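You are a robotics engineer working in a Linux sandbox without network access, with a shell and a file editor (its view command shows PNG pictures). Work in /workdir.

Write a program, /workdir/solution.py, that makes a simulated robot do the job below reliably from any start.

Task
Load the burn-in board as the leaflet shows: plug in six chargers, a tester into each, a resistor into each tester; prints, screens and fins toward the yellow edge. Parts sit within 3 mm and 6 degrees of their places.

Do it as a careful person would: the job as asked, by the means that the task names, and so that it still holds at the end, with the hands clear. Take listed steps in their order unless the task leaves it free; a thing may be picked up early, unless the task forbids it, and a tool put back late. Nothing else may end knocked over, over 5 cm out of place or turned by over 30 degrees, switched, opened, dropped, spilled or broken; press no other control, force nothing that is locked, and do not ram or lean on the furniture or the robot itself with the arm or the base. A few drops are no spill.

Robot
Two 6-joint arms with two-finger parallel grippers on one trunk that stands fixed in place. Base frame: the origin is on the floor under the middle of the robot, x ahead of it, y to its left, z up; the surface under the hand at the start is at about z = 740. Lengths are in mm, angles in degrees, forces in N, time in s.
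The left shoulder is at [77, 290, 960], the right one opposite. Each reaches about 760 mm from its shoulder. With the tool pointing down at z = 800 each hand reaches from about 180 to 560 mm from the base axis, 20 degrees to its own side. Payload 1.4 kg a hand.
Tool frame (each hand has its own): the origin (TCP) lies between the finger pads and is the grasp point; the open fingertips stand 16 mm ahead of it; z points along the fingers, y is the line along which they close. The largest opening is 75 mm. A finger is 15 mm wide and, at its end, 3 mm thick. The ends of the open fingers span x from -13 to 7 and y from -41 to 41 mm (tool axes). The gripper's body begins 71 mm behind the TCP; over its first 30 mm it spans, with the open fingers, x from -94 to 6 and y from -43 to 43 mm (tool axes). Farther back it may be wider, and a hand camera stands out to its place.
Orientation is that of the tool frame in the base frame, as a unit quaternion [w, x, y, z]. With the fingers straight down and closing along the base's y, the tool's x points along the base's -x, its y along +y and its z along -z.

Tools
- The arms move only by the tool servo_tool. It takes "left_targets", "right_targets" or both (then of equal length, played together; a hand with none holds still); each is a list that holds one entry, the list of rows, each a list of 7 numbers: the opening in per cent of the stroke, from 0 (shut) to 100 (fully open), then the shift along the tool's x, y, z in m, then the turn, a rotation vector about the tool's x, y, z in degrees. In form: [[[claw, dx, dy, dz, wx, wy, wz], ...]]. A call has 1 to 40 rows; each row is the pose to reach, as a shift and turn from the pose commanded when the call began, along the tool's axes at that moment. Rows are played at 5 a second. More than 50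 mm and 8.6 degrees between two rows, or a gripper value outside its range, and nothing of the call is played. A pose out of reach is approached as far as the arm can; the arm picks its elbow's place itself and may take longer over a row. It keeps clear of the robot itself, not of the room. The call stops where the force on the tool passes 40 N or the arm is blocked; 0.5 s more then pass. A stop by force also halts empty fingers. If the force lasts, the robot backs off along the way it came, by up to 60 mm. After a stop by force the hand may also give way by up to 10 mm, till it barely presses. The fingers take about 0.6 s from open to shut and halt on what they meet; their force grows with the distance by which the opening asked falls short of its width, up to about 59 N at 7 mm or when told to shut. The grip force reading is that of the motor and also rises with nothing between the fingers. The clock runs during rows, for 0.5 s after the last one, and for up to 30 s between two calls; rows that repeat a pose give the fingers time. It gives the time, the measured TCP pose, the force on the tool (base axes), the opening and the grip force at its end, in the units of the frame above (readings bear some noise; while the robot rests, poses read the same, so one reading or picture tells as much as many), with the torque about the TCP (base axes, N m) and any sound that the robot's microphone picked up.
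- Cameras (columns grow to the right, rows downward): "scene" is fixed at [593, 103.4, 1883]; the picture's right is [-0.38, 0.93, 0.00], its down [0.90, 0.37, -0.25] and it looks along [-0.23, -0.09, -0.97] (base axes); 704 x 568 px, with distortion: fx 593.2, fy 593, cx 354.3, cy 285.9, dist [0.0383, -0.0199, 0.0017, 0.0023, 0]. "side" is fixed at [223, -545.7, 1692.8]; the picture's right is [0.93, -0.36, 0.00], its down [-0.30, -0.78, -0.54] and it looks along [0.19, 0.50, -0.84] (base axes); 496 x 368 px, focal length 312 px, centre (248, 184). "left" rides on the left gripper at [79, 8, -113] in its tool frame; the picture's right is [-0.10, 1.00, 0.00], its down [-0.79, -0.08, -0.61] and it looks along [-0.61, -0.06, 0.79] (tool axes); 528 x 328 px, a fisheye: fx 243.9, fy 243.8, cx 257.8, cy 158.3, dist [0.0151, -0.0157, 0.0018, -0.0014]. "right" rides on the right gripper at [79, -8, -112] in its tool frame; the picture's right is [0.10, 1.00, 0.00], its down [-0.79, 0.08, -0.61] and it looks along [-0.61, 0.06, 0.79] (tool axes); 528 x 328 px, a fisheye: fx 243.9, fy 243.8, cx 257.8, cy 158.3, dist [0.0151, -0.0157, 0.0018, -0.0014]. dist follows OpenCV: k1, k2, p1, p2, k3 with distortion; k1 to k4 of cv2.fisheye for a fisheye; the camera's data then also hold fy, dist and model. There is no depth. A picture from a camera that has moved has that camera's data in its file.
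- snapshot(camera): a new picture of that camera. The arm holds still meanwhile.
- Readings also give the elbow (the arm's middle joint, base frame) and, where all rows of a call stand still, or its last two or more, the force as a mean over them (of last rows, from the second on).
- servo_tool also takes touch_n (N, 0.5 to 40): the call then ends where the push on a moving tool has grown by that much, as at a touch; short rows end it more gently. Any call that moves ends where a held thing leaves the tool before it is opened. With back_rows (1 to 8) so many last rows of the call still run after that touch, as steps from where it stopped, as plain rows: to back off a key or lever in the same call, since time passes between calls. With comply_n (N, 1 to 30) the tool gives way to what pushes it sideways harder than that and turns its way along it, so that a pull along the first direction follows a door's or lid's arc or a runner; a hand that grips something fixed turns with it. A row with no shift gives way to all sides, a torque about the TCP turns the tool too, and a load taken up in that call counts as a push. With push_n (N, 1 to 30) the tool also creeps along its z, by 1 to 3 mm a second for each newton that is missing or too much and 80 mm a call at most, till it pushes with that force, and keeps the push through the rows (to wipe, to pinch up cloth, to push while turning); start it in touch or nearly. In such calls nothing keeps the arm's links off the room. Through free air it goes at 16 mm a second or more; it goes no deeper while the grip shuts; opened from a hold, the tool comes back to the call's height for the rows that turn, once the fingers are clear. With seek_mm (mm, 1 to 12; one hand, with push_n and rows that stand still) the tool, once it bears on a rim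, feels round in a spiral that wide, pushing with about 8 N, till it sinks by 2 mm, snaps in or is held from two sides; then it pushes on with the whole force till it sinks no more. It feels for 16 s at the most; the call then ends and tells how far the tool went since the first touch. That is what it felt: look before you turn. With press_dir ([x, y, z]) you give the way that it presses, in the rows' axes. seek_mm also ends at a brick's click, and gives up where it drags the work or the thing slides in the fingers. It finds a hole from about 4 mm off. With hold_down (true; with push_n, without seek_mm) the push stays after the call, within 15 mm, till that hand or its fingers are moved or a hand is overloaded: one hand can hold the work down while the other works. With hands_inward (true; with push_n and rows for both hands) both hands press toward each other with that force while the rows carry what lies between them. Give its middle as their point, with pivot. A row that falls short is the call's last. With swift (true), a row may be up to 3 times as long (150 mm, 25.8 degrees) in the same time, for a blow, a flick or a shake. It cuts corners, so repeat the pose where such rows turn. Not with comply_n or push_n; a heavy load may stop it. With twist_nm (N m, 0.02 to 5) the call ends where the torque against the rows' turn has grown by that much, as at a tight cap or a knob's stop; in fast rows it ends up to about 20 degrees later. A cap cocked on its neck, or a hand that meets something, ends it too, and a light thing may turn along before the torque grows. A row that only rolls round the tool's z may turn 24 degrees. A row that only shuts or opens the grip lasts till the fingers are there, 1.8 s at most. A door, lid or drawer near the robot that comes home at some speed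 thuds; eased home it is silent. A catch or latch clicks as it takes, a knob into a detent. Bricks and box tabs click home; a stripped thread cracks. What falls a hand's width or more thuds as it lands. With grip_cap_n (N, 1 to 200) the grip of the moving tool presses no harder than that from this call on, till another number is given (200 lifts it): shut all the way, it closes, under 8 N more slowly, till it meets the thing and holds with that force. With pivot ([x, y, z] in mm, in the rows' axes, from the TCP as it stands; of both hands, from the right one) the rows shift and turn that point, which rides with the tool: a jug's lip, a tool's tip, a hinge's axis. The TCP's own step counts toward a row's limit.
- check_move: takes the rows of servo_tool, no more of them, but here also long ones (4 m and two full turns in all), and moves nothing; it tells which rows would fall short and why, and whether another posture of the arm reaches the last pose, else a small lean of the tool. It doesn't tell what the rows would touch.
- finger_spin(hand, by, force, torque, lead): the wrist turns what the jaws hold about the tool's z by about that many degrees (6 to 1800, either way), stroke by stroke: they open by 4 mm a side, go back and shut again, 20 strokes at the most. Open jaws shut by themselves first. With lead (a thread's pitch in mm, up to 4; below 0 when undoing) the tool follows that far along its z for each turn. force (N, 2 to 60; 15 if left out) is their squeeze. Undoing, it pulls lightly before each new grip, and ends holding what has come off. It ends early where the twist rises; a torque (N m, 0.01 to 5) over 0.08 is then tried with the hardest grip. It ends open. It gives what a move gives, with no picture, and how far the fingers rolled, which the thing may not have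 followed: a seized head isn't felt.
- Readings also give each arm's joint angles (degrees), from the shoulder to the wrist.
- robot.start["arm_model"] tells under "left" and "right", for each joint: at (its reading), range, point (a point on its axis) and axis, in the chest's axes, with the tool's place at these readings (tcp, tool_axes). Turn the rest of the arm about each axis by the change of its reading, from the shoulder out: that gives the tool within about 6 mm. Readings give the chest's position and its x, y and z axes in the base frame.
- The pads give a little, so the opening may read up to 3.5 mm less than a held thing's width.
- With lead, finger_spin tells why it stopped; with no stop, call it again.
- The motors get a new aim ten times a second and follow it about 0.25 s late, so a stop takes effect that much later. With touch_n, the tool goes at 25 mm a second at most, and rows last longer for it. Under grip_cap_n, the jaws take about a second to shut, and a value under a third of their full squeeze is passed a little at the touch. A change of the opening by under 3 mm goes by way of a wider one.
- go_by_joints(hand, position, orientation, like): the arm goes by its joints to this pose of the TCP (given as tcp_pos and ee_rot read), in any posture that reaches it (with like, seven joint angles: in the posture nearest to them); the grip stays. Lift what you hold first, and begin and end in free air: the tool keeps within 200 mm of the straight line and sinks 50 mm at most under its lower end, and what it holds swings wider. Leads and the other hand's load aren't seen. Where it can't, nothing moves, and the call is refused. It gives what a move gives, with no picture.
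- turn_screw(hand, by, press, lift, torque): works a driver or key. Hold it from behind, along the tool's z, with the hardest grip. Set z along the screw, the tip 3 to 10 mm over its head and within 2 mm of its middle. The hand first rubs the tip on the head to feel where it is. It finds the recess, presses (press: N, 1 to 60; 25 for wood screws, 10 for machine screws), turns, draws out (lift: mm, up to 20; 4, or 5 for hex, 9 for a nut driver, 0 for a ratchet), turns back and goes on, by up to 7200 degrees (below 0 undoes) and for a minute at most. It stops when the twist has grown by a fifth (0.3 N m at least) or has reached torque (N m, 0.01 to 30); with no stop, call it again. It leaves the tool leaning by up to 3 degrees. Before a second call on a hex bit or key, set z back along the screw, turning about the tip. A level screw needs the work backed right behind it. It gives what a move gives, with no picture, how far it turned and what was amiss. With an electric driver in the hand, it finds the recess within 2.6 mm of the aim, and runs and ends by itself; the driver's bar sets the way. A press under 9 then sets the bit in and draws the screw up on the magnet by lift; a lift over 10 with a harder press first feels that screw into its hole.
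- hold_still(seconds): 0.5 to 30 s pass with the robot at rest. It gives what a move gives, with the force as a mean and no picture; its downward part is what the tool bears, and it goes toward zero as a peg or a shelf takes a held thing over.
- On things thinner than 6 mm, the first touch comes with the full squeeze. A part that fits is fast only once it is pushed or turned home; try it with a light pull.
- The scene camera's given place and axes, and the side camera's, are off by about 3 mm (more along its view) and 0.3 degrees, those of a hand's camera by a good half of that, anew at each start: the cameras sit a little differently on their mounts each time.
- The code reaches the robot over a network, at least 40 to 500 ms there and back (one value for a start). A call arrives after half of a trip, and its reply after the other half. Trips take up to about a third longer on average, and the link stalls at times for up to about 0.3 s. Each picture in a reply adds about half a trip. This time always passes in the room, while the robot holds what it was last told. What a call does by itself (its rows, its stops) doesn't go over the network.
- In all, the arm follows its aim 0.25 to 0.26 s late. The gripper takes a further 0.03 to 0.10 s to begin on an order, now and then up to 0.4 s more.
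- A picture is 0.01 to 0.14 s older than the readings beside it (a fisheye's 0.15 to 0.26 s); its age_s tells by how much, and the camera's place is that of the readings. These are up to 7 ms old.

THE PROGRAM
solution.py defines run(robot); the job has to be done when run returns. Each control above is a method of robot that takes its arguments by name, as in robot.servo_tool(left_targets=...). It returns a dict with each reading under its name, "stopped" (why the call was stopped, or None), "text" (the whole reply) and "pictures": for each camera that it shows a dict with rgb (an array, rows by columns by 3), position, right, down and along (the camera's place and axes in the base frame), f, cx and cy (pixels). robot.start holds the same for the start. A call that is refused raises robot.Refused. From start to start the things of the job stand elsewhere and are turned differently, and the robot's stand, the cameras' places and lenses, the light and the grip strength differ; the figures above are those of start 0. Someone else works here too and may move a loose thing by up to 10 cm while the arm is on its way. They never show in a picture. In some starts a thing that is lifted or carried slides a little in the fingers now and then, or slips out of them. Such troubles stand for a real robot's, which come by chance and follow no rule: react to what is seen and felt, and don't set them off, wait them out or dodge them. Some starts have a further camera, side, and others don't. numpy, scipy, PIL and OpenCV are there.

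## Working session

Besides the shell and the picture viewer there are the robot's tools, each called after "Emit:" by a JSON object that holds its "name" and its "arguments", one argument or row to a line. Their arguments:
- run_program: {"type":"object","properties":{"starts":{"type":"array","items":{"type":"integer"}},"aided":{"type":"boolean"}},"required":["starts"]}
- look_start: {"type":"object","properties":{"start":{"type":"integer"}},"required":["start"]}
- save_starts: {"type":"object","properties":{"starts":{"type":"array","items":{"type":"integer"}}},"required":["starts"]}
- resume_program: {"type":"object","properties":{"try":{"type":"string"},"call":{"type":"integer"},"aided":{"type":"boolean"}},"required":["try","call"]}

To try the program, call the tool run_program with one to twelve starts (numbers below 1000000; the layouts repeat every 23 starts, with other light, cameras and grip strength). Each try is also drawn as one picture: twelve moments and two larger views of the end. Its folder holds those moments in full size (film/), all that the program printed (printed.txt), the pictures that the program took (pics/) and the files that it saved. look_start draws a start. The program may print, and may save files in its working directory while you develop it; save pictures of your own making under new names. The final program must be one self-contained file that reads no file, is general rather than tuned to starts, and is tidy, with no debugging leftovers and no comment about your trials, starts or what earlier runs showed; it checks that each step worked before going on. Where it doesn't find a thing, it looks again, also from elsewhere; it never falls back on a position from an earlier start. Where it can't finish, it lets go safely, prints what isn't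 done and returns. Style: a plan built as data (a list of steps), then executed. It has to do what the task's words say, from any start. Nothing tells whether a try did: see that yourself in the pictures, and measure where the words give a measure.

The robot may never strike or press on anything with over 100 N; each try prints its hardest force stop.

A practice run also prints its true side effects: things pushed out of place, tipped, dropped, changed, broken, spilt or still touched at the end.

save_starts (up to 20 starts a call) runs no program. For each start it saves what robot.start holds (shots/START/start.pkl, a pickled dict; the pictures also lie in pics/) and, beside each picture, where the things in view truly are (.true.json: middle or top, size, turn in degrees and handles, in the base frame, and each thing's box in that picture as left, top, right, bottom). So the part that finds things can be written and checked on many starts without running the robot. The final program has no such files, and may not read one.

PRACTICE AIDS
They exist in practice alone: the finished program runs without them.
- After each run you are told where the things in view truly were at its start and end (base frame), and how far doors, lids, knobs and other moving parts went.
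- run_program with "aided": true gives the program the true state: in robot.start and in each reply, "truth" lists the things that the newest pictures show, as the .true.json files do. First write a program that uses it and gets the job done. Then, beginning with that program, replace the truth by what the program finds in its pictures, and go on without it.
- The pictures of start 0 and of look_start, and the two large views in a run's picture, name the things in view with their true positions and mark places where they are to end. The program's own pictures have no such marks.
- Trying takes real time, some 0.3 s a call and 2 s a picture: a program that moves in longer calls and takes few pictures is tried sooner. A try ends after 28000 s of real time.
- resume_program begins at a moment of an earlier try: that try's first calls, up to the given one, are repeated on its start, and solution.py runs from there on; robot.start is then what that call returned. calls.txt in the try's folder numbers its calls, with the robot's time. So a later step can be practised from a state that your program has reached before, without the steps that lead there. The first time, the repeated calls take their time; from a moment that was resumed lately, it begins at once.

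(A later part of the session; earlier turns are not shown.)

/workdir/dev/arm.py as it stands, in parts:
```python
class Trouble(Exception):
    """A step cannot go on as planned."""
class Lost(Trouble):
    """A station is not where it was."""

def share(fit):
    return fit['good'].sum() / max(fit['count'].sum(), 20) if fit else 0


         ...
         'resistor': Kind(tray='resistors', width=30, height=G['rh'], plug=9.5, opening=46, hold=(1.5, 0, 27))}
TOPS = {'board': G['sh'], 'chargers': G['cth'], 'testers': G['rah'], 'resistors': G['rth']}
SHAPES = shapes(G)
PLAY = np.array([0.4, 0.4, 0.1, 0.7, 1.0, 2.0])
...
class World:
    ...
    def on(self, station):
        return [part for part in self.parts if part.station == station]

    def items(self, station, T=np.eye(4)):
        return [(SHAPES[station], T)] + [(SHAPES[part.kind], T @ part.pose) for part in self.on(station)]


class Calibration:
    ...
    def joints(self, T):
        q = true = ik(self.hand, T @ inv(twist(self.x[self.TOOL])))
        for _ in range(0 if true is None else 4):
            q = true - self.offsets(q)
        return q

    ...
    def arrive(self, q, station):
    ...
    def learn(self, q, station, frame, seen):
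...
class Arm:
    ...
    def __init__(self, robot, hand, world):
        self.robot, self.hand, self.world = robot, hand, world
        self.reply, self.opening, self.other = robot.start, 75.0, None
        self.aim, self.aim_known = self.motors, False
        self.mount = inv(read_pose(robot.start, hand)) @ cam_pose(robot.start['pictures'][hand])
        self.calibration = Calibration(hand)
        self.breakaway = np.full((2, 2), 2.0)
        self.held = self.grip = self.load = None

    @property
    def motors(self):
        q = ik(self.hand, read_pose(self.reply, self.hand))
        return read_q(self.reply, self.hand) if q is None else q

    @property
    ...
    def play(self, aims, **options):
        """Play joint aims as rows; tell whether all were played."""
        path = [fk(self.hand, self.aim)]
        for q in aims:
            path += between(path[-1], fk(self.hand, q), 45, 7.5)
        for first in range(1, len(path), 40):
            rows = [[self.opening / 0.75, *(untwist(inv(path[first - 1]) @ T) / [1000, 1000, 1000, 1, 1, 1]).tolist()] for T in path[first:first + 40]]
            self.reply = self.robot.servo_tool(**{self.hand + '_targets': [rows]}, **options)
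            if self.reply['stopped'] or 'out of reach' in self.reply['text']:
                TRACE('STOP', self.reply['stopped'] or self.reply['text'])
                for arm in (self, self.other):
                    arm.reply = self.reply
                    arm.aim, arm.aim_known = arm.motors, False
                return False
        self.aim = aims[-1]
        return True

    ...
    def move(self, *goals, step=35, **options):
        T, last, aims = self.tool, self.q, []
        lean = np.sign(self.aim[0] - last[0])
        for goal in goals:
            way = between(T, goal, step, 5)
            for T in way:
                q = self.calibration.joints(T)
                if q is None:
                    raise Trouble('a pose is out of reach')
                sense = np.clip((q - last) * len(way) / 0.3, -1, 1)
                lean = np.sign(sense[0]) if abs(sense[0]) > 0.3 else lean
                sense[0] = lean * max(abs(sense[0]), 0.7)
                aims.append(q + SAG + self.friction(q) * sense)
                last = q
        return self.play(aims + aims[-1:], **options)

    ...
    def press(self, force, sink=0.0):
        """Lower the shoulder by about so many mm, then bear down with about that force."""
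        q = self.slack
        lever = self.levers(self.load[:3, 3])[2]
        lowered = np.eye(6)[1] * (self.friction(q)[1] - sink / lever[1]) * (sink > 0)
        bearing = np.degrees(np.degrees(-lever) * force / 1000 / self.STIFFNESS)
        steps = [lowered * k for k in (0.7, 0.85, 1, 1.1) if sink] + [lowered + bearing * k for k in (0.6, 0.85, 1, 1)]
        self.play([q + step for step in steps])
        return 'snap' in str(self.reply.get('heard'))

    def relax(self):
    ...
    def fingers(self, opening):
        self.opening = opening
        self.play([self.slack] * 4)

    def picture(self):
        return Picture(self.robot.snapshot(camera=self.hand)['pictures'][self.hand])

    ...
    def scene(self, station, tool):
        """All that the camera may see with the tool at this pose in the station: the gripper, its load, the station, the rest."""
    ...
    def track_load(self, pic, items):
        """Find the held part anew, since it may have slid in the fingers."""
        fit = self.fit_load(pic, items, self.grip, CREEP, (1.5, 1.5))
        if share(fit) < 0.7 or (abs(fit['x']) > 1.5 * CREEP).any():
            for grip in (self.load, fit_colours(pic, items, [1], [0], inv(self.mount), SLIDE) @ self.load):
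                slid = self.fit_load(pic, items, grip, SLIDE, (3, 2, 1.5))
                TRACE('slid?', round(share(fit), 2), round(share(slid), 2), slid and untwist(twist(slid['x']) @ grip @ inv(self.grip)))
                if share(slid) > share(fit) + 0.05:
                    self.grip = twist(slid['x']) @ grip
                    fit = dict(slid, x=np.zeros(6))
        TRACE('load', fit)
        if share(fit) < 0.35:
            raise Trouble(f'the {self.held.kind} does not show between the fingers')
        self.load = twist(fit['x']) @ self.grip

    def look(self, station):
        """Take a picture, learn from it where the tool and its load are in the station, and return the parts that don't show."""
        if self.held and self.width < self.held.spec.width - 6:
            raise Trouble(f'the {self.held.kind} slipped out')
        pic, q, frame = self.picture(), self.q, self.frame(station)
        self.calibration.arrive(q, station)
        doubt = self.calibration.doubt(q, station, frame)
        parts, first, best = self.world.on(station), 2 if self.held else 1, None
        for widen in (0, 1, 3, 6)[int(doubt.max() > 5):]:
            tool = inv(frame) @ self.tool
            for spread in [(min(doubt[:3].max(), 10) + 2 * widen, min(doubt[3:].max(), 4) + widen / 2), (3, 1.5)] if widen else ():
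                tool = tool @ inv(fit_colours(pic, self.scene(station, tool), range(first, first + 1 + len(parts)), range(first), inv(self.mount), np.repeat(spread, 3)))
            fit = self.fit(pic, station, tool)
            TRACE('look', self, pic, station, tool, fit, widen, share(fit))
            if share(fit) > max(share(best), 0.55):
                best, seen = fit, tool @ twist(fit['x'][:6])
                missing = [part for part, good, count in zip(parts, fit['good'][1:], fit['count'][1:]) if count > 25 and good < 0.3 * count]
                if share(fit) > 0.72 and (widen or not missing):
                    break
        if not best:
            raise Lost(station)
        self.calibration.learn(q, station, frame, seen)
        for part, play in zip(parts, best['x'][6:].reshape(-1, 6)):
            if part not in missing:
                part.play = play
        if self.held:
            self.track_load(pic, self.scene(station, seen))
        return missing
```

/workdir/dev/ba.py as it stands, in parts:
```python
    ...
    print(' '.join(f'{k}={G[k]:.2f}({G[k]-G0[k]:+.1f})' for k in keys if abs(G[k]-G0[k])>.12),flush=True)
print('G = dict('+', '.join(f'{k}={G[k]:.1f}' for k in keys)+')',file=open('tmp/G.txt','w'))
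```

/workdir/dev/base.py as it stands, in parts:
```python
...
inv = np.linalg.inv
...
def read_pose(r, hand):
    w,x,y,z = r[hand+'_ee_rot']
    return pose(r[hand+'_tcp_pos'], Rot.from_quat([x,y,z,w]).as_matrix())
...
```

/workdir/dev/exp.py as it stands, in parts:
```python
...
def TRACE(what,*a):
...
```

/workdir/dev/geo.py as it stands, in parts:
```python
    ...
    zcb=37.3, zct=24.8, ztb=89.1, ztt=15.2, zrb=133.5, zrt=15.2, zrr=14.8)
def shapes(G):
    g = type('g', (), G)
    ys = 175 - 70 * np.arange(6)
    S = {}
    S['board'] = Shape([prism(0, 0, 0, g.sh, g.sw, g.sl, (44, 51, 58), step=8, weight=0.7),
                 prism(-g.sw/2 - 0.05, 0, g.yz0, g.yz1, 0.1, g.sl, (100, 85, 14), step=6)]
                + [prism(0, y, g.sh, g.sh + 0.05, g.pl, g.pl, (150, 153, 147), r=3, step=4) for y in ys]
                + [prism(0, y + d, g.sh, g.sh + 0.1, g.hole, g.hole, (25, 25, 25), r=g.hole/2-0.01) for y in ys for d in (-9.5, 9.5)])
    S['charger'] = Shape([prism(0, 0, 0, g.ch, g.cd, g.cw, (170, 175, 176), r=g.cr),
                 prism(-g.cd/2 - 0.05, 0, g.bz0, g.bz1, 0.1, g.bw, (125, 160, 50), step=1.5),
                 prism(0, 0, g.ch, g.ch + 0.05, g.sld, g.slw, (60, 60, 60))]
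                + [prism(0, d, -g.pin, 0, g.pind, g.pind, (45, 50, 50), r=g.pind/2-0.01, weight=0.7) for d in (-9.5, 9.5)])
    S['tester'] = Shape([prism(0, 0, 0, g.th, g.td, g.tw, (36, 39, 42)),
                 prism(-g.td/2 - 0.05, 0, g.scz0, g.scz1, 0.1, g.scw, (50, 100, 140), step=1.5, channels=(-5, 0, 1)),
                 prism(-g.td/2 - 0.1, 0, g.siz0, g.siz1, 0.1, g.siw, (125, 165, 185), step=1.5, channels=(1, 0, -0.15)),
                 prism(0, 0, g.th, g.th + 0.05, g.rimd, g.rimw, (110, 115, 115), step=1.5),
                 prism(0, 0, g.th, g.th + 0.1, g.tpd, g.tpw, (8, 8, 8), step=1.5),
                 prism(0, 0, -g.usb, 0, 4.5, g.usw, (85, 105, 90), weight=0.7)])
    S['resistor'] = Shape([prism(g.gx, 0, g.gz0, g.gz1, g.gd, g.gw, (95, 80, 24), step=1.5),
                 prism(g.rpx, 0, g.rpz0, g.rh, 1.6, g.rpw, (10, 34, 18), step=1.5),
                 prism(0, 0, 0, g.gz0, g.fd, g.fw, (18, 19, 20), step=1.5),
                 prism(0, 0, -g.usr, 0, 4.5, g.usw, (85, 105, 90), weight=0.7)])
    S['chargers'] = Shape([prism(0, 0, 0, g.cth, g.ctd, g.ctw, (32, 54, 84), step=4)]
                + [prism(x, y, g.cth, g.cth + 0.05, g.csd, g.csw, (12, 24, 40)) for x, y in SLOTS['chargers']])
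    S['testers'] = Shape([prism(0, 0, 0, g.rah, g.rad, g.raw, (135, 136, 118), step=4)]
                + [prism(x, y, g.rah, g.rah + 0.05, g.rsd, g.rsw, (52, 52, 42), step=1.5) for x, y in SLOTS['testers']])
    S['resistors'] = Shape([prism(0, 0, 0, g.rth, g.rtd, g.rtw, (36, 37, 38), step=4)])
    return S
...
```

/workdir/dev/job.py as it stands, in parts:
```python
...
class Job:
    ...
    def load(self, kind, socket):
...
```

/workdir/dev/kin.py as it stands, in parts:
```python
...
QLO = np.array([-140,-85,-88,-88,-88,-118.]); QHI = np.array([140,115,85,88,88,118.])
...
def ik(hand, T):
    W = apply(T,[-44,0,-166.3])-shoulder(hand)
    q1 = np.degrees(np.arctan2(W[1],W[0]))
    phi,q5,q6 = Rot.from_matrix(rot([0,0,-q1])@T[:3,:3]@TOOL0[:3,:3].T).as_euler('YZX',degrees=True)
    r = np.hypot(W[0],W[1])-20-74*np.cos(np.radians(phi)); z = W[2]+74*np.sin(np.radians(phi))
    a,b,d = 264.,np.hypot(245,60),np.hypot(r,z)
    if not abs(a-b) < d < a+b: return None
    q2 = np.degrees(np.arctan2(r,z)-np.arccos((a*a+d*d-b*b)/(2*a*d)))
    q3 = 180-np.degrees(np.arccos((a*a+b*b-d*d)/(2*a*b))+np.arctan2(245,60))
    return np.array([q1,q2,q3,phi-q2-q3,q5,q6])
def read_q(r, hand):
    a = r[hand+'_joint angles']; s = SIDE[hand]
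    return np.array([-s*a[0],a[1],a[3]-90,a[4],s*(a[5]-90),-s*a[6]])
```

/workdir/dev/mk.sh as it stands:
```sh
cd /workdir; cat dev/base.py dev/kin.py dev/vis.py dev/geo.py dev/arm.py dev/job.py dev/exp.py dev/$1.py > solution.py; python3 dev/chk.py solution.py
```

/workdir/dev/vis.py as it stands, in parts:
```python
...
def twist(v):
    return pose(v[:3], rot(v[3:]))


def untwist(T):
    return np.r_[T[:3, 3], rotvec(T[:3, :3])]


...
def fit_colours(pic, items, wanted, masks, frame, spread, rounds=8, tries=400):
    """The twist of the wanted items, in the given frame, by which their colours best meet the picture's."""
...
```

```bash
cd /workdir; cat dev/v.py dev/lib.py dev/c.py; cat tmp/lay.txt | head -40; for s in 0 1 2; do echo == $s; tail -25 runs/015_start$s/printed.txt | cut -c1-220; done
```

```text
# usage: v.py run n1 n2 ... [z=3] [c=x0,y0,x1,y1] [cols=3] [raw=1]
from lib import *
import sys,glob
o=dict(a.split('=') for a in sys.argv[2:] if '=' in a); ns=[int(a) for a in sys.argv[2:] if '=' not in a]
_,LK=pickle.load(open(glob.glob(f'runs/{sys.argv[1]}/log.pkl')[0],'rb')); ims=[]
for n in ns:
    l=[l for l in LK if l['n']<=n][-1]; a=thaw(l['state']); pic=picture(l)
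    r=None if 'raw' in o else a.fit(pic,l['station'],l['tool'])
    if r and a.held:
        f=a.fit_load(pic,a.scene(l['station'],l['tool']@twist(r['x'][:6])),a.grip,CREEP,(1.5,1.5))
        if f: r={k:np.concatenate([r[k],f[k]]) for k in('P','miss','worth')}
    im=draw(pic,r,int(o.get('z',3)),eval(o.get('c','190,40,340,210'))); cv2.putText(im,str(l['n']),(5,20),0,.7,(255,255,255),2); ims.append(im)
sheet(ims,int(o.get('cols',3)))
import os
_d=os.path.dirname(__file__)
for _f in ['base.py','kin.py','vis.py','geo.py','arm.py','job.py','exp.py']: exec(open(os.path.join(_d,_f)).read())
np.set_printoptions(suppress=True,linewidth=220,precision=2)
def down(x,y,z,yaw=0,pitch=0): return pose([x,y,z], rot([0,0,yaw])@rot([0,-pitch,0])@DOWN)
def draw(pic,r,z=3,crop=None):
    im=cv2.resize((255*(pic.rgb[...,::-1]/255.)**.7).astype(np.uint8),None,fx=z,fy=z,interpolation=cv2.INTER_CUBIC)
    if r is not None:
        for u,m,w in zip(pic.project(r['P']),r['miss'],r['worth']):
            cv2.circle(im,tuple((16*((u+.5)*z-.5)).round().astype(int)),12+2*z,(0,255,0) if w>0 and abs(m)<.4 else (0,255,255) if w>0 and abs(m)<.8 else (0,0,255),-1,cv2.LINE_AA,4)
    if crop: im=im[crop[1]*z:crop[3]*z,crop[0]*z:crop[2]*z]
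    return im[::-1,::-1].copy()
def sheet(ims,n,name='tmp/a.png'):
    ims=list(ims)
    while len(ims)%n: ims.append(ims[0]*0)
    cv2.imwrite(name,np.vstack([np.hstack(ims[i:i+n]) for i in range(0,len(ims),n)]))
# usage: c.py run from to : readings per call
from lib import *
import sys,glob
LOG,_=pickle.load(open(glob.glob(f'runs/{sys.argv[1]}*/log.pkl')[0],'rb')); last={}
for n,name,kw,r in LOG:
    if name!='servo_tool': continue
    h='left' if 'left_targets' in kw else 'right'; T=read_pose(r,h); q=read_q(r,h); rows=np.array(kw[h+'_targets'][0])
    if int(sys.argv[2])<=n<=int(sys.argv[3]) and h in last: print(n,h[0],len(rows),'q',q,'dp',(T-last[h])[:3,3],'F',r[h+'_ft_force'],'r0-rN',(rows[0]-rows[-1])[4:],r['stopped'] or '')
    last[h]=T
0 bo 592, -28, -1 c0.30      ch 488, 352,-15 c0.27 e1   te 504, -76, -2 c0.34 e2   re 456,-336, 13 c0.34 e2   [ 
1 bo 600, -32,  0 c0.36      ch 440, 324, 39 c0.32 e9   te 476,-104, -8 c0.32 e11  re 476,-388,-29 c0.32 e11  [-
2 bo 592, -32,  0 c0.32      ch 500, 248,-15 c0.27 e3   te 488,-104,  2 c0.40 e4   re 672,-396, 24 c0.34 e4   [-
3 bo 596, -40,  0 c0.37      ch 464, 296,  1 c0.29 e13  te 484, -56,  8 c0.42 e13  re 660,-384,-16 c0.31 e18  [ 
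4 bo 592, -80,  0 c0.28      ch 600, 304,-37 c0.20 e3   te 464, -36, -6 c0.35 e4   re 428,-372, -5 c0.37 e4   [ 
5 bo 592, -40,  0 c0.25      ch 480, 260,-11 c0.22 e10  te 464, -76, -9 c0.35 e7   re 592,-392, 32 c0.32 e13  [-
6 bo 588, -36,  0 c0.29      ch 588, 344, 29 c0.23 e8   te 480, -72,  9 c0.35 e9   re 412,-324, -8 c0.40 e10  [-
7 bo 588, -36,  0 c0.27      ch 588, 332, -7 c0.28 e8   te 496,   4,  6 c0.35 e6   re 432,-292, 33 c0.33 e6   [-
20 bo 644,  16,  0 c0.30      ch 508, 348, 37 c0.24 e4   te 512,  20,-21 c0.31 e5   re 540,-296,  0 c0.32 e6   [
== 0
  #490 look r testers w 3 share 0.53 [ 7.1 -0.3 -0.5  0.3 -1.7 -0.2] [1.]
  #490 look r testers w 6 share 0.53 [10.3 -0.5 -2.   0.2 -2.6 -0.3] [1.]
Traceback (most recent call last):
  File "solution.py", line 1075, in run
    try: main(Spy(robot))
         ~~~~^^^^^^^^^^^^
  File "solution.py", line 1089, in main
    work(job,PLAN)
    ~~~~^^^^^^^^^^
  File "solution.py", line 1081, in work
    job.todo=steps[k:]; TRACE('step',job,s,round(time.time()-t0),round(time.process_time())); job.load(*s)
                                                                                              ~~~~~~~~^^^^
  File "solution.py", line 1024, in load
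    self.plug(arm, *place, place == ('board', socket))
    ~~~~~~~~~^^^^^^^^^^^^^^^^^^^^^^^^^^^^^^^^^^^^^^^^^
  File "solution.py", line 968, in plug
    arm.look(station)
    ~~~~~~~~^^^^^^^^^
  File "solution.py", line 787, in look
    raise Lost(station)
<run_path>.Lost: testers
== 1
  #653 look r board w 3 share 0.00 None None
  #653 look r board w 6 share 0.00 None None
Traceback (most recent call last):
  File "solution.py", line 1075, in run
    try: main(Spy(robot))
         ~~~~^^^^^^^^^^^^
  File "solution.py", line 1089, in main
    work(job,PLAN)
    ~~~~^^^^^^^^^^
  File "solution.py", line 1081, in work
    job.todo=steps[k:]; TRACE('step',job,s,round(time.time()-t0),round(time.process_time())); job.load(*s)
                                                                                              ~~~~~~~~^^^^
  File "solution.py", line 1024, in load
    self.plug(arm, *place, place == ('board', socket))
    ~~~~~~~~~^^^^^^^^^^^^^^^^^^^^^^^^^^^^^^^^^^^^^^^^^
  File "solution.py", line 968, in plug
    arm.look(station)
    ~~~~~~~~^^^^^^^^^
  File "solution.py", line 787, in look
    raise Lost(station)
<run_path>.Lost: board
== 2
found testers [ 488. -104.    2.] 0.34123468
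found resistors [ 672. -396.   24.] 0.3434031
Traceback (most recent call last):
  File "solution.py", line 1075, in run
    try: main(Spy(robot))
         ~~~~^^^^^^^^^^^^
  File "solution.py", line 1088, in main
    for a in job.arms[::-1]: job.calibrate(a)
                             ~~~~~~~~~~~~~^^^
  File "solution.py", line 849, in calibrate
    self.travel(arm, pose([*(-back * unit((T[:3, 3] - shoulder(arm.hand))[:2])), 0]) @ T)
    ~~~~~~~~~~~^^^^^^^^^^^^^^^^^^^^^^^^^^^^^^^^^^^^^^^^^^^^^^^^^^^^^^^^^^^^^^^^^^^^^^^^^^
  File "solution.py", line 908, in travel
    self.fly(arm, goal)
    ~~~~~~~~^^^^^^^^^^^
  File "solution.py", line 911, in fly
    arm.move(self.gate(arm, arm.tool), goal)
    ~~~~~~~~^^^^^^^^^^^^^^^^^^^^^^^^^^^^^^^^
  File "solution.py", line 651, in move
    raise Trouble('a pose is out of reach')
<run_path>.Trouble: a pose is out of reach
```

View /workdir/start0/pics/000_scene.png

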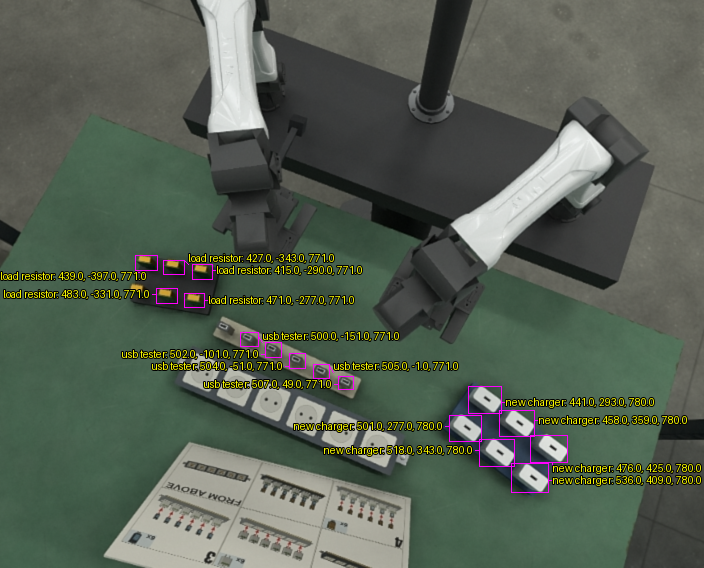

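```bash
cd /workdir; grep -E "^STEP|^route|STOP|LOST|surprise" runs/015_start1/printed.txt | cut -c1-150; awk '/STEP \(.resistor., 0\)/,0' runs/015_start1/printed.txt | grep -v "load \|pulse" | cut -c1-170 | head -90
```

```text
STEP ('charger', 5) 0 8
route 0.63 39 left chargers 0 ('board', 2)
route 0.28 48 right board 2 ('board', 5)
surprise 89
STOP stopped in row 4 (right hand): the arm was blocked; the commanded pose is now the measured one
STEP ('charger', 4) 139 16
route 0.64 51 left chargers 1 ('board', 3)
route 0.11 42 right board 3 ('board', 4)
STEP ('charger', 3) 237 20
route 0.36 51 left chargers 2 ('board', 3)
STOP stopped in row 4 (left hand): the arm was blocked; the commanded pose is now the measured one
STEP ('charger', 2) 292 24
route 0.09 39 left chargers 3 ('board', 2)
STEP ('charger', 1) 344 27
route 0.09 39 left chargers 4 ('board', 1)
STEP ('charger', 0) 392 28
route 0.09 39 left chargers 5 ('board', 0)
STEP ('tester', 0) 436 31
route 0.0 30 left testers 0 ('board', 0)
STEP ('tester', 1) 471 34
route 0.03 36 left testers 1 ('board', 1)
STEP ('tester', 2) 510 37
route 0.14 42 left testers 2 ('board', 2)
STEP ('tester', 3) 548 40
route 0.16 45 right testers 3 ('board', 3)
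STEP ('tester', 4) 585 45
route 0.05 39 right testers 4 ('board', 4)
STEP ('tester', 5) 623 49
route 0.02 33 right testers 5 ('board', 5)
STEP ('resistor', 0) 661 51
route 0.61 39 right resistors 1 ('testers', 0)
surprise 816
surprise 973
route 0.02 33 left testers 0 ('board', 0)
STEP ('resistor', 1) 796 64
route 0.61 33 right resistors 0 ('testers', 0)
route 0.08 39 left testers 0 ('board', 1)
STEP ('resistor', 2) 880 72
route 0.56 57 right resistors 2 ('board', 2)
surprise 51
STEP ('resistor', 0) 661 51
route 0.61 39 right resistors 1 ('testers', 0)
  #468 look r resistors w 1 share 0.82 [-45.5   0.8  34.7   0.4  -0.3   0.2] [0.5 0.  0.  0.  0.9 0.9 0.6]
surprise 816
  #470 look r resistors w 0 share 0.27 [-6.1 -0.3  0.5 -0.6  1.3  0. ] [0.  0.  0.  0.  0.9 0.9 0.5]
  #470 look r resistors w 1 share 0.80 [ 42.    0.6 -35.8  -0.3  -0.5   0.2] [1.  0.9 0.9 0.6 0.9 0.9 0.7]
surprise 973
#470 above [-56.2   0.3  38.8   0.1   1.    0.1] F [ 1.9 -0.3  2.7] w 46.2 
  #480 look r resistors w 0 share 0.74 [-2.7 -0.3 -0.3  0.1 -0.2  0.2] [1.  0.7 0.8 0.6 1.  0.9 0.6]
#480 down [ 3.4  1.2  2.9  0.6 -0.5 -0.2] F [-7.8  1.8  3. ] w 46.2 
  #485 look r resistors w 0 share 0.76 [-0.2  0.6 -0.4 -0.3  0.1 -0.1] [1.  0.8 0.6 0.8 0.9 1.  0.7]
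#485 shut [ 1.  -0.1  1.9  0.3 -0.4 -1.3] F [0.1 0.8 1.2] w 28.8 
  #488 look r testers w 1 share 0.72 [ 4.7 -5.2  2.4  0.3  1.7 -0.3] [1.]
  #488 look r testers w 3 share 0.72 [ 4.7 -5.6  1.8  0.1  1.8 -0.3] [1.]
  #488 look r testers w 6 share 0.72 [ 4.8 -5.2  2.4  0.3  1.7 -0.3] [1.]
slid? 0.59 0.58 [ 0.76 -0.07 -1.51 -0.36 -1.05  0.06]
slid? 0.59 0.58 [ 0.83 -0.12 -1.58 -0.41 -1.21  0.15]
  #490 look r testers w 0 share 0.79 [ 1.6 -1.   2.5  0.5  0.3 -0.1] [1.]
slid? 0.69 0.68 [ 0.96 -0.16 -1.75 -0.79 -1.76  0.13]
slid? 0.69 0.71 [ 0.92 -0.13 -1.68 -0.79 -1.68  0.03]
#491 near [-0.3 -1.3  2.3 -0.5  0.4 -0.1] F [-1.9 -1.6  2.3] w 28.8 
  #495 look r testers w 0 share 0.73 [-0.4  1.5 -0.2 -0.   0.1  0.1] [1.]
slid? 0.69 0.7 [ 0.74 -0.15 -1.46 -0.59 -1.    0.19]
slid? 0.69 0.72 [ 0.7  -0.12 -1.39 -0.51 -0.9   0.12]
#495 hover [ 0.   1.5  2.4 -0.   0.9 -0.2] F [-2.6 -2.  -0.3] w 28.8 
  #500 look r testers w 0 share 0.74 [ 0.1  0.2 -0.  -0.1  0.  -0.1] [1.]
slid? 0.69 0.72 [ 0.78 -0.14 -1.55 -0.73 -1.21  0.02]
slid? 0.69 0.72 [ 0.79 -0.11 -1.55 -0.84 -1.24 -0.15]
#500 hover [ 0.1  0.2  2.7 -0.4  0.5 -0.2] F [2.1 2.5 0.3] w 28.8 
  #502 look r testers w 0 share 0.74 [ 1.  -0.1  0.9 -0.1  0.2  0.2] [1.]
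#502 landed [-2.3 -1.5 -7.8 -1.   1.3 -0.1] F [1.4 1.3 7.6] w 28.8 
  #506 look r testers w 0 share 0.75 [-0.9 -0.2 -0.4  0.1 -0.2 -0.1] [1.]
slid? 0.64 0.65 [ 0.53 -0.11 -1.01 -0.78 -0.41 -0.02]
slid? 0.64 0.65 [ 0.58 -0.11 -1.08 -0.79 -0.5  -0.03]
#506 hover [ 0.5 -0.8  7.6 -0.5  0.4 -0.4] F [-1.9 -3.4 -1.5] w 28.8 
  #508 look r testers w 0 share 0.74 [-0.   0.2 -0.2  0.1  0.1  0.1] [1.]
slid? 0.66 0.68 [ 0.54 -0.11 -1.02 -0.84 -0.36 -0.06]
slid? 0.66 0.67 [ 0.6  -0.12 -1.11 -0.94 -0.51 -0.11]
#508 hover [-0.6  0.3  7.7 -0.3  0.8 -0.2] F [-0.8 -0.6 -1. ] w 28.8 
  #510 look r testers w 0 share 0.74 [ 1.  -0.4  0.9 -0.1  0.4  0.2] [1.]
#510 landed [-2.5 -1.6 -7.5 -1.4  1.5 -0.3] F [-2.9 -4.   6.4] w 28.8 
  #520 look r testers w 0 share 0.75 [-1.   0.6  0.1  0.3 -0.2 -0.1] [1.]
slid? 0.65 0.66 [ 0.43 -0.1  -0.84 -0.75 -0.2  -0.02]
slid? 0.65 0.66 [ 0.47 -0.12 -0.89 -0.77 -0.38  0.04]
#520 hover [ 0.9 -0.8  7.3 -1.   0.5 -0.6] F [2.1 1.3 0.1] w 28.8 
  #524 look r testers w 0 share 0.76 [-0.1 -0.5  0.1  0.1 -0.   0. ] [1.]
#524 hover [-0.5 -0.5  6.9 -1.2  0.8 -0.6] F [ 0.6 -0.5  0.3] w 28.8 
  #527 look r testers w 0 share 0.74 [-0.1  0.4 -0.1 -0.   0.1 -0.1] [1.]
slid? 0.67 0.7 [ 0.56 -0.12 -1.04 -0.59 -0.59  0.17]
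slid? 0.67 0.68 [ 0.63 -0.15 -1.13 -0.62 -0.78  0.23]
#527 hover [ 0.3  0.5  7.2 -0.9  0.6 -0.6] F [2.9 2.6 0.9] w 28.8 
  #529 look r testers w 0 share 0.74 [ 0.9 -0.   0.9  0.  -0.   0.2] [1.]
slid? 0.69 0.73 [ 0.65 -0.09 -1.2  -0.72 -0.73  0.01]
slid? 0.69 0.72 [ 0.69 -0.11 -1.25 -0.74 -0.88  0.01]
#529 landed [-1.5 -1.4 -8.  -2.1  1.4 -0.4] F [0.7 0.5 7.2] w 28.8 
  #532 look r testers w 0 share 0.76 [-0.4 -0.3 -0.1  0.  -0.2 -0.2] [1.]
#532 hover [-0.1 -0.5  7.3 -1.5  0.9 -0.4] F [ 1.2 -0.2  0.8] w 28.8 
  #534 look r testers w 0 share 0.75 [-0.1 -0.   1.1 -0.   0.3  0.3] [1.]
#534 landed [-1.3 -1.4 -7.9 -2.5  1.6 -0.5] F [-4.7 -5.   7.7] w 28.8 
  #536 look r testers w 0 share 0.74 [-1.   0.2 -0.7  0.  -0.3 -0.1] [1.]
#536 seated [-0.  -1.1  0.9 -2.6  1.3 -0.5] F [-2.3 -2.6  0.1] w 28.8 
  #539 look r testers w 0 share 0.88 [ 0.3  0.5  0.5  0.3  0.  -0.1] [1.  0.9]
play [ 0.03 -0.37  0.48  0.06 -0.6  -0.41]
route 0.02 33 left testers 0 ('board', 0)
  #542 look l testers w 0 share 0.94 [-0.5  1.5  2.4  0.2  0.3  0.4] [1.  0.9]
  #544 look l testers w 0 share 0.86 [-2.3 -0.6  0.5  0.  -0.4 -0.1] [1.  0.8]
#544 above [ 0.9  1.1 36.8  0.5  0.6  0.4] F [-7.2  4.4  0.1] w 46.2 
  #546 look l testers w 0 share 0.88 [-0.6  0.6 -0.7 -0.2  0.1  0. ] [1.  0.9]
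#546 down [ 0.6  1.1  2.7  0.3  0.4 -0. ] F [ 0.4 -1.1  3.6] w 46.2 
  #548 look l testers w 0 share 0.82 [-0.4 -0.8  0.7  0.3 -0.2 -0. ] [1.  0.8]
#548 shut [ 1.7 -0.1  1.6  0.1  0.8  0. ] F [-0.1 -0.3 -0.3] w 28.8 
  #551 look l board w 0 share 0.93 [-0.3  0.9  0.5  0.3 -0.4 -0.1] [1.  0.  0.9 0.9 0.9 0.9 1.  1.  1.  0.9 0.8 1.  0. ]
  #553 look l board w 0 share 0.93 [ 0.7 -0.9 -0.6  0.3  0.3  0. ] [1.  0.  0.9 0.9 0.9 1.  1.  1.  1.  1.  0.8 0.8 0. ]
#554 near [-0.4  1.   4.   0.1  0.5  0.2] F [ 1.3 -0.3  3.3] w 28.8 
  #563 look l board w 0 share 0.92 [-0.1 -0.3 -0.1 -0.1 -0.   0.1] [1.  0.  1.  0.9 0.9 1.  1.  1.  0.9 0.9 0.8 1.  0. ]
#563 hover [ 0.3 -0.3  4.7 -0.2  0.4  0.1] F [-4.   1.3 -1.7] w 28.8 
  #565 look l board w 0 share 0.93 [-0.6  0.2 -0.6 -0.1 -0.  -0.1] [1.  0.  1.  0.9 0.9 1.  1.  1.  0.9 0.9 0.8 1.  0. ]
#565 landed [ 0.5 -0.2 -2.7  0.1  1.6 -0. ] F [-8.   1.9  5.8] w 28.8 
#566 press 14 [-0.1 -0.  -5.7  0.2  2.  -0. ] F [ 0.5 -1.1 12.7] w 28.8 
#567 press 21 [ -0.4  -0.4 -10.5   0.1   2.2  -0. ] F [-4.2  0.4 16.8] w 28.8 snap
  #569 look l board w 0 share 0.92 [ 0.3 -0.2  0.2  0.1 -0.1 -0. ] [1.  0.  1.  0.9 0.9 1.  1.  1.  0.9 0.9 0.8 1.  0. ]
#569 seated [ 0.7 -0.1  0.3  0.6  0.7  0.1] F [-8.2  2.9 -3.3] w 28.8 
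  #572 look l board w 0 share 0.92 [-0.2 -0.1 -0.9 -0.1 -0.3  0.1] [1.  0.  0.9 0.9 0.9 0.9 1.  0.9 1.  1.  0.9 1.  0.  0.8]
play [ 0.28 -0.25  1.16 -0.08  1.33 -0.34]
CHECKPOINT s572 call 572
STEP ('resistor', 1) 796 64
route 0.61 33 right resistors 0 ('testers', 0)
  #575 look r resistors w 0 share 0.75 [ 0.7  0.2  0.6 -0.1  0.6 -0.3] [1.  0.8 0.7 0.8 0.7 0.7]
  #577 look r resistors w 0 share 0.83 [-1.2 -0.2  0.8  0.3 -0.3  0.3] [1.  0.9 0.9 0.9 0.5 0.9]
#577 above [ 1.2 -0.3 36.5  0.2  0.1  0. ] F [-5.9  0.2  1.1] w 46.0 
```

```bash
cd /workdir; cat tmp/lay_all.txt | cut -c1-130 | head -24; ls shots | tr '\n' ' '
```

```text
0 bo 592, -28, -1 c0.30      ch 488, 352,-15 c0.27 e1   te 504, -76, -2 c0.34 e2   re 456,-336, 13 c0.34 e2   [ 
1 bo 600, -32,  0 c0.36      ch 440, 324, 39 c0.32 e9   te 476,-104, -8 c0.32 e11  re 476,-388,-29 c0.32 e11  [-
2 bo 592, -32,  0 c0.32      ch 500, 248,-15 c0.27 e3   te 488,-104,  2 c0.40 e4   re 672,-396, 24 c0.34 e4   [-
3 bo 596, -40,  0 c0.37      ch 464, 296,  1 c0.29 e13  te 484, -56,  8 c0.42 e13  re 660,-384,-16 c0.31 e18  [ 
4 bo 592, -80,  0 c0.28      ch 600, 304,-37 c0.20 e3   te 464, -36, -6 c0.35 e4   re 428,-372, -5 c0.37 e4   [ 
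5 bo 592, -40,  0 c0.25      ch 480, 260,-11 c0.22 e10  te 464, -76, -9 c0.35 e7   re 592,-392, 32 c0.32 e13  [-
6 bo 588, -36,  0 c0.29      ch 588, 344, 29 c0.23 e8   te 480, -72,  9 c0.35 e9   re 412,-324, -8 c0.40 e10  [-
7 bo 588, -36,  0 c0.27      ch 588, 332, -7 c0.28 e8   te 496,   4,  6 c0.35 e6   re 432,-292, 33 c0.33 e6   [-
8 bo 588, -24,  0 c0.29      ch 596, 384,-23 c0.27 e7   te 484,  48,  5 c0.32 e6   re 456,-368,  4 c0.33 e7   [-
9 bo 588, -36,  0 c0.26      ch 440, 308,-27 c0.25 e7   te 500, -72,  2 c0.35 e6   re 452,-344,  8 c0.35 e11  [ 
10 bo 588, -28,  0 c0.31      ch 584, 380,-23 c0.24 e3   te 456,   0, -1 c0.38 e6   re 552,-376,  8 c0.32 e3   [
11 bo 584,  20,  0 c0.30      ch 436, 316,-18 c0.23 e5   te 464,   4,  3 c0.35 e4   re 504,-264, 35 c0.32 e2   [
12 bo 592, -32,  0 c0.30      ch 644, 344,  3 c0.22 e6   te 484,  44,-10 c0.29 e5   re 480,-352,-25 c0.31 e6   [
13 bo 584, -28,  0 c0.26      ch 532, 336,  6 c0.25 e5   te 496, -16,  0 c0.34 e6   re 576,-400,-24 c0.31 e7   [
14 bo 592, -36,  0 c0.28      ch 576, 376, 14 c0.22 e6   te 480, -48, -4 c0.36 e6   re 544,-408,-24 c0.34 e5   [
15 bo 592, -24,  0 c0.30      ch 488, 312,  4 c0.23 e8   te 480,  80,  6 c0.40 e7   re 480,-348,  5 c0.30 e5   [
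16 bo 592, -40,  0 c0.29      ch 456, 312, 28 c0.24 e8   te 500,  -8, -2 c0.40 e7   re 416,-392, 22 c0.31 e17  [
17 bo 596, -36,  0 c0.34      ch 540, 304,  9 c0.24 e10  te 492, -64, -8 c0.39 e12  re 460,-396,-35 c0.32 e12  [
18 bo 592, -28,  1 c0.32      ch 556, 308, 17 c0.26 e2   te 516, -84,  0 c0.35 e3   re 508,-348,-14 c0.35 e6   [
19 bo 596, -40,  0 c0.31      ch 460, 280,-35 c0.31 e11  te 492,-100, 10 c0.39 e9   re 512,-364, 17 c0.35 e13  [
20 bo 644,  16,  0 c0.30      ch 508, 348, 37 c0.24 e4   te 512,  20,-21 c0.31 e5   re 540,-296,  0 c0.32 e6   [
21 bo 580, -32,  0 c0.37      ch 428, 352, 14 c0.27 e9   te 464, -20, -3 c0.37 e8   re 556,-400, 32 c0.35 e6   [
22 bo 592, -28,  0 c0.29      ch 404, 304,-36 c0.39 e8   te 472, -48, -3 c0.37 e3   re 612,-360,-35 c0.34 e1   [
0 1 10 11 12 13 14 15 16 17 18 19 2 20 21 22 23 24 25 26 27 28 29 3 30 31 32 4 5 6 7 8 9 
```

```bash
cd /workdir; python3 - <<'E'
import re
s=open('dev/geo.py').read()
i=s.index('def shapes')
G=open('tmp/G.txt').read().strip().replace('tpd=3.7','tpd=4.1')
open('dev/geo.py','w').write(G+'\n'+s[i:])

s=open('dev/kin.py').read()
s=s.replace("""    a,b,d = 264.,np.hypot(245,60),np.hypot(r,z)
    if not abs(a-b) < d < a+b: return None
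""","""    a,b = 264.,np.hypot(245,60); d = np.clip(np.hypot(r,z), a-b+1, a+b-0.01)
""")
open('dev/kin.py','w').write(s)

s=open('dev/arm.py').read()
s=s.replace("TOPS = {'board': G['sh'], 'chargers': G['cth'], 'testers': G['rah'], 'resistors': G['rth']}\n","")
s=s.replace("range(0 if true is None else 4)","range(4)")
s=s.replace("""        q = ik(self.hand, read_pose(self.reply, self.hand))
        return read_q(self.reply, self.hand) if q is None else q
""","""        return ik(self.hand, read_pose(self.reply, self.hand))
""")
s=s.replace("""                q = self.calibration.joints(T)
                if q is None:
                    raise Trouble('a pose is out of reach')
""","""                q = np.clip(self.calibration.joints(T), QLO, QHI)
""")
s=s.replace("""            self.reply = self.robot.servo_tool(**{self.hand + '_targets': [rows]}, **options)
""","""            self.reply = self.robot.servo_tool(**{self.hand + '_targets': [rows]}, **options)
            self.snapped |= 'snap' in str(self.reply.get('heard'))
            TRACE('heard', self)
""")
s=s.replace("""        self.held = self.grip = self.load = None
""","""        self.held = self.grip = self.load = None
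        self.snapped = False
""")
s=s.replace("""        return 'snap' in str(self.reply.get('heard'))
""","")
i=s.index("    def look(self, station):")
s=s[:i]+'''    def check_grip(self):
        if self.held and self.width < self.held.spec.width - 6:
            raise Dropped(f'the {self.held.kind} slipped out')

    def look(self, station):
        """Take a picture, learn from it where the tool and its load are in the station, and return the parts that don't show."""
        self.check_grip()
        pic, q, frame = self.picture(), self.q, self.frame(station)
        self.calibration.arrive(q, station)
        doubt, expected = self.calibration.doubt(q, station, frame), inv(frame) @ self.tool
        parts, first, best = self.world.on(station), 2 if self.held else 1, None
        for widen in (0, 1, 3, 6):
            tool = expected
            for spread in [(min(doubt[:3].max(), 10) + 2 * widen, min(doubt[3:].max(), 4) + widen / 2), (3, 1.5)] if widen else ():
                tool = tool @ inv(fit_colours(pic, self.scene(station, tool), range(first, first + 1 + len(parts)), range(first), inv(self.mount), np.repeat(spread, 3)))
            fit = self.fit(pic, station, tool)
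            TRACE('look', self, pic, station, tool, fit, widen, share(fit))
            if share(fit) < 0.55 or worth(fit) <= worth(best):
                continue
            if (abs(untwist(inv(expected) @ tool @ twist(fit['x'][:6]))) > 3 * doubt + np.repeat([14, 6], 3)).any():
                continue
            best, seen = fit, tool @ twist(fit['x'][:6])
            missing = [part for part, good, count in zip(parts, fit['good'][1:], fit['count'][1:]) if count > 25 and good < 0.3 * count]
            if fit['good'][0] >= 0.6 * fit['count'][0] and share(fit) > (0.8 if doubt.max() > 5 and not widen else 0.68) and (widen or not missing):
                break
        if not best:
            raise Lost(station)
        self.calibration.learn(q, station, frame, seen)
        for part, play in zip(parts, best['x'][6:].reshape(-1, 6)):
            if part not in missing:
                part.play = play
        if self.held:
            self.track_load(pic, self.scene(station, seen))
        return missing
'''
s=s.replace('''def share(fit):''','''class Dropped(Trouble):
    """A part has left the fingers."""


def worth(fit):
    return 2 * fit['good'].sum() - fit['count'].sum() if fit else 0


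def share(fit):''')
s=s.replace("if share(fit) < 0.7 or (abs","if share(fit) < 0.66 or (abs")
open('dev/arm.py','w').write(s)
E
grep -n "QLO" dev/kin.py; python3 - <<'E'
import pickle
s=pickle.load(open('/workdir/shots/0/start.pkl','rb'))
for j in s['arm_model']['right']['joints'] if 'joints' in s['arm_model']['right'] else s['arm_model']['right'].items(): print(j)
print(s.keys())
E
```

```text
5:QLO = np.array([-140,-85,-88,-88,-88,-118.]); QHI = np.array([140,115,85,88,88,118.])
('at', [29.1, 12.04, 0.0, 88.36, 79.11, 88.77, 28.42])
('range', [[-148.0, 173.0], [-88.0, 118.0], [0.0, 0.0], [2.0, 175.0], [-88.0, 88.0], [2.0, 178.0], [-118.0, 118.0]])
('point', [[60.0, -300.0, -40.9], [77.5, -290.3, 0.0], [77.5, -290.3, 0.0], [125.6, -263.5, 258.2], [345.6, -141.0, 273.0], [380.7, -121.5, 199.4], [346.1, -139.9, 163.7]])
('axis', [[0.0, 0.0, 1.0], [-0.4863, 0.8738, 0.0], [0.0, 0.0, 0.0], [-0.4863, 0.8738, 0.0], [-0.4863, 0.8738, 0.0], [-0.8738, -0.4863, -0.0088], [-0.0028, 0.023, -0.9997]])
('slides', [False, False, False, False, False, False, False])
('tcp', [301.7, -137.4, 32.9])
('tool_axes', [[-0.9999, -0.012, 0.0025], [-0.0119, 0.9997, 0.023], [-0.0028, 0.023, -0.9997]])
dict_keys(['stopped', 'text', 'time', 'left_tcp_pos', 'left_ee_rot', 'left_ft_force', 'left_wrist_torque', 'left_grip_width', 'left_grasp_force', 'left_joint angles', 'left_elbow', 'right_tcp_pos', 'right_ee_rot', 'right_ft_force', 'right_wrist_torque', 'right_grip_width', 'right_grasp_force', 'right_joint angles', 'right_elbow', 'chest position', 'chest axes', 'pictures', 'arm_model'])
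```

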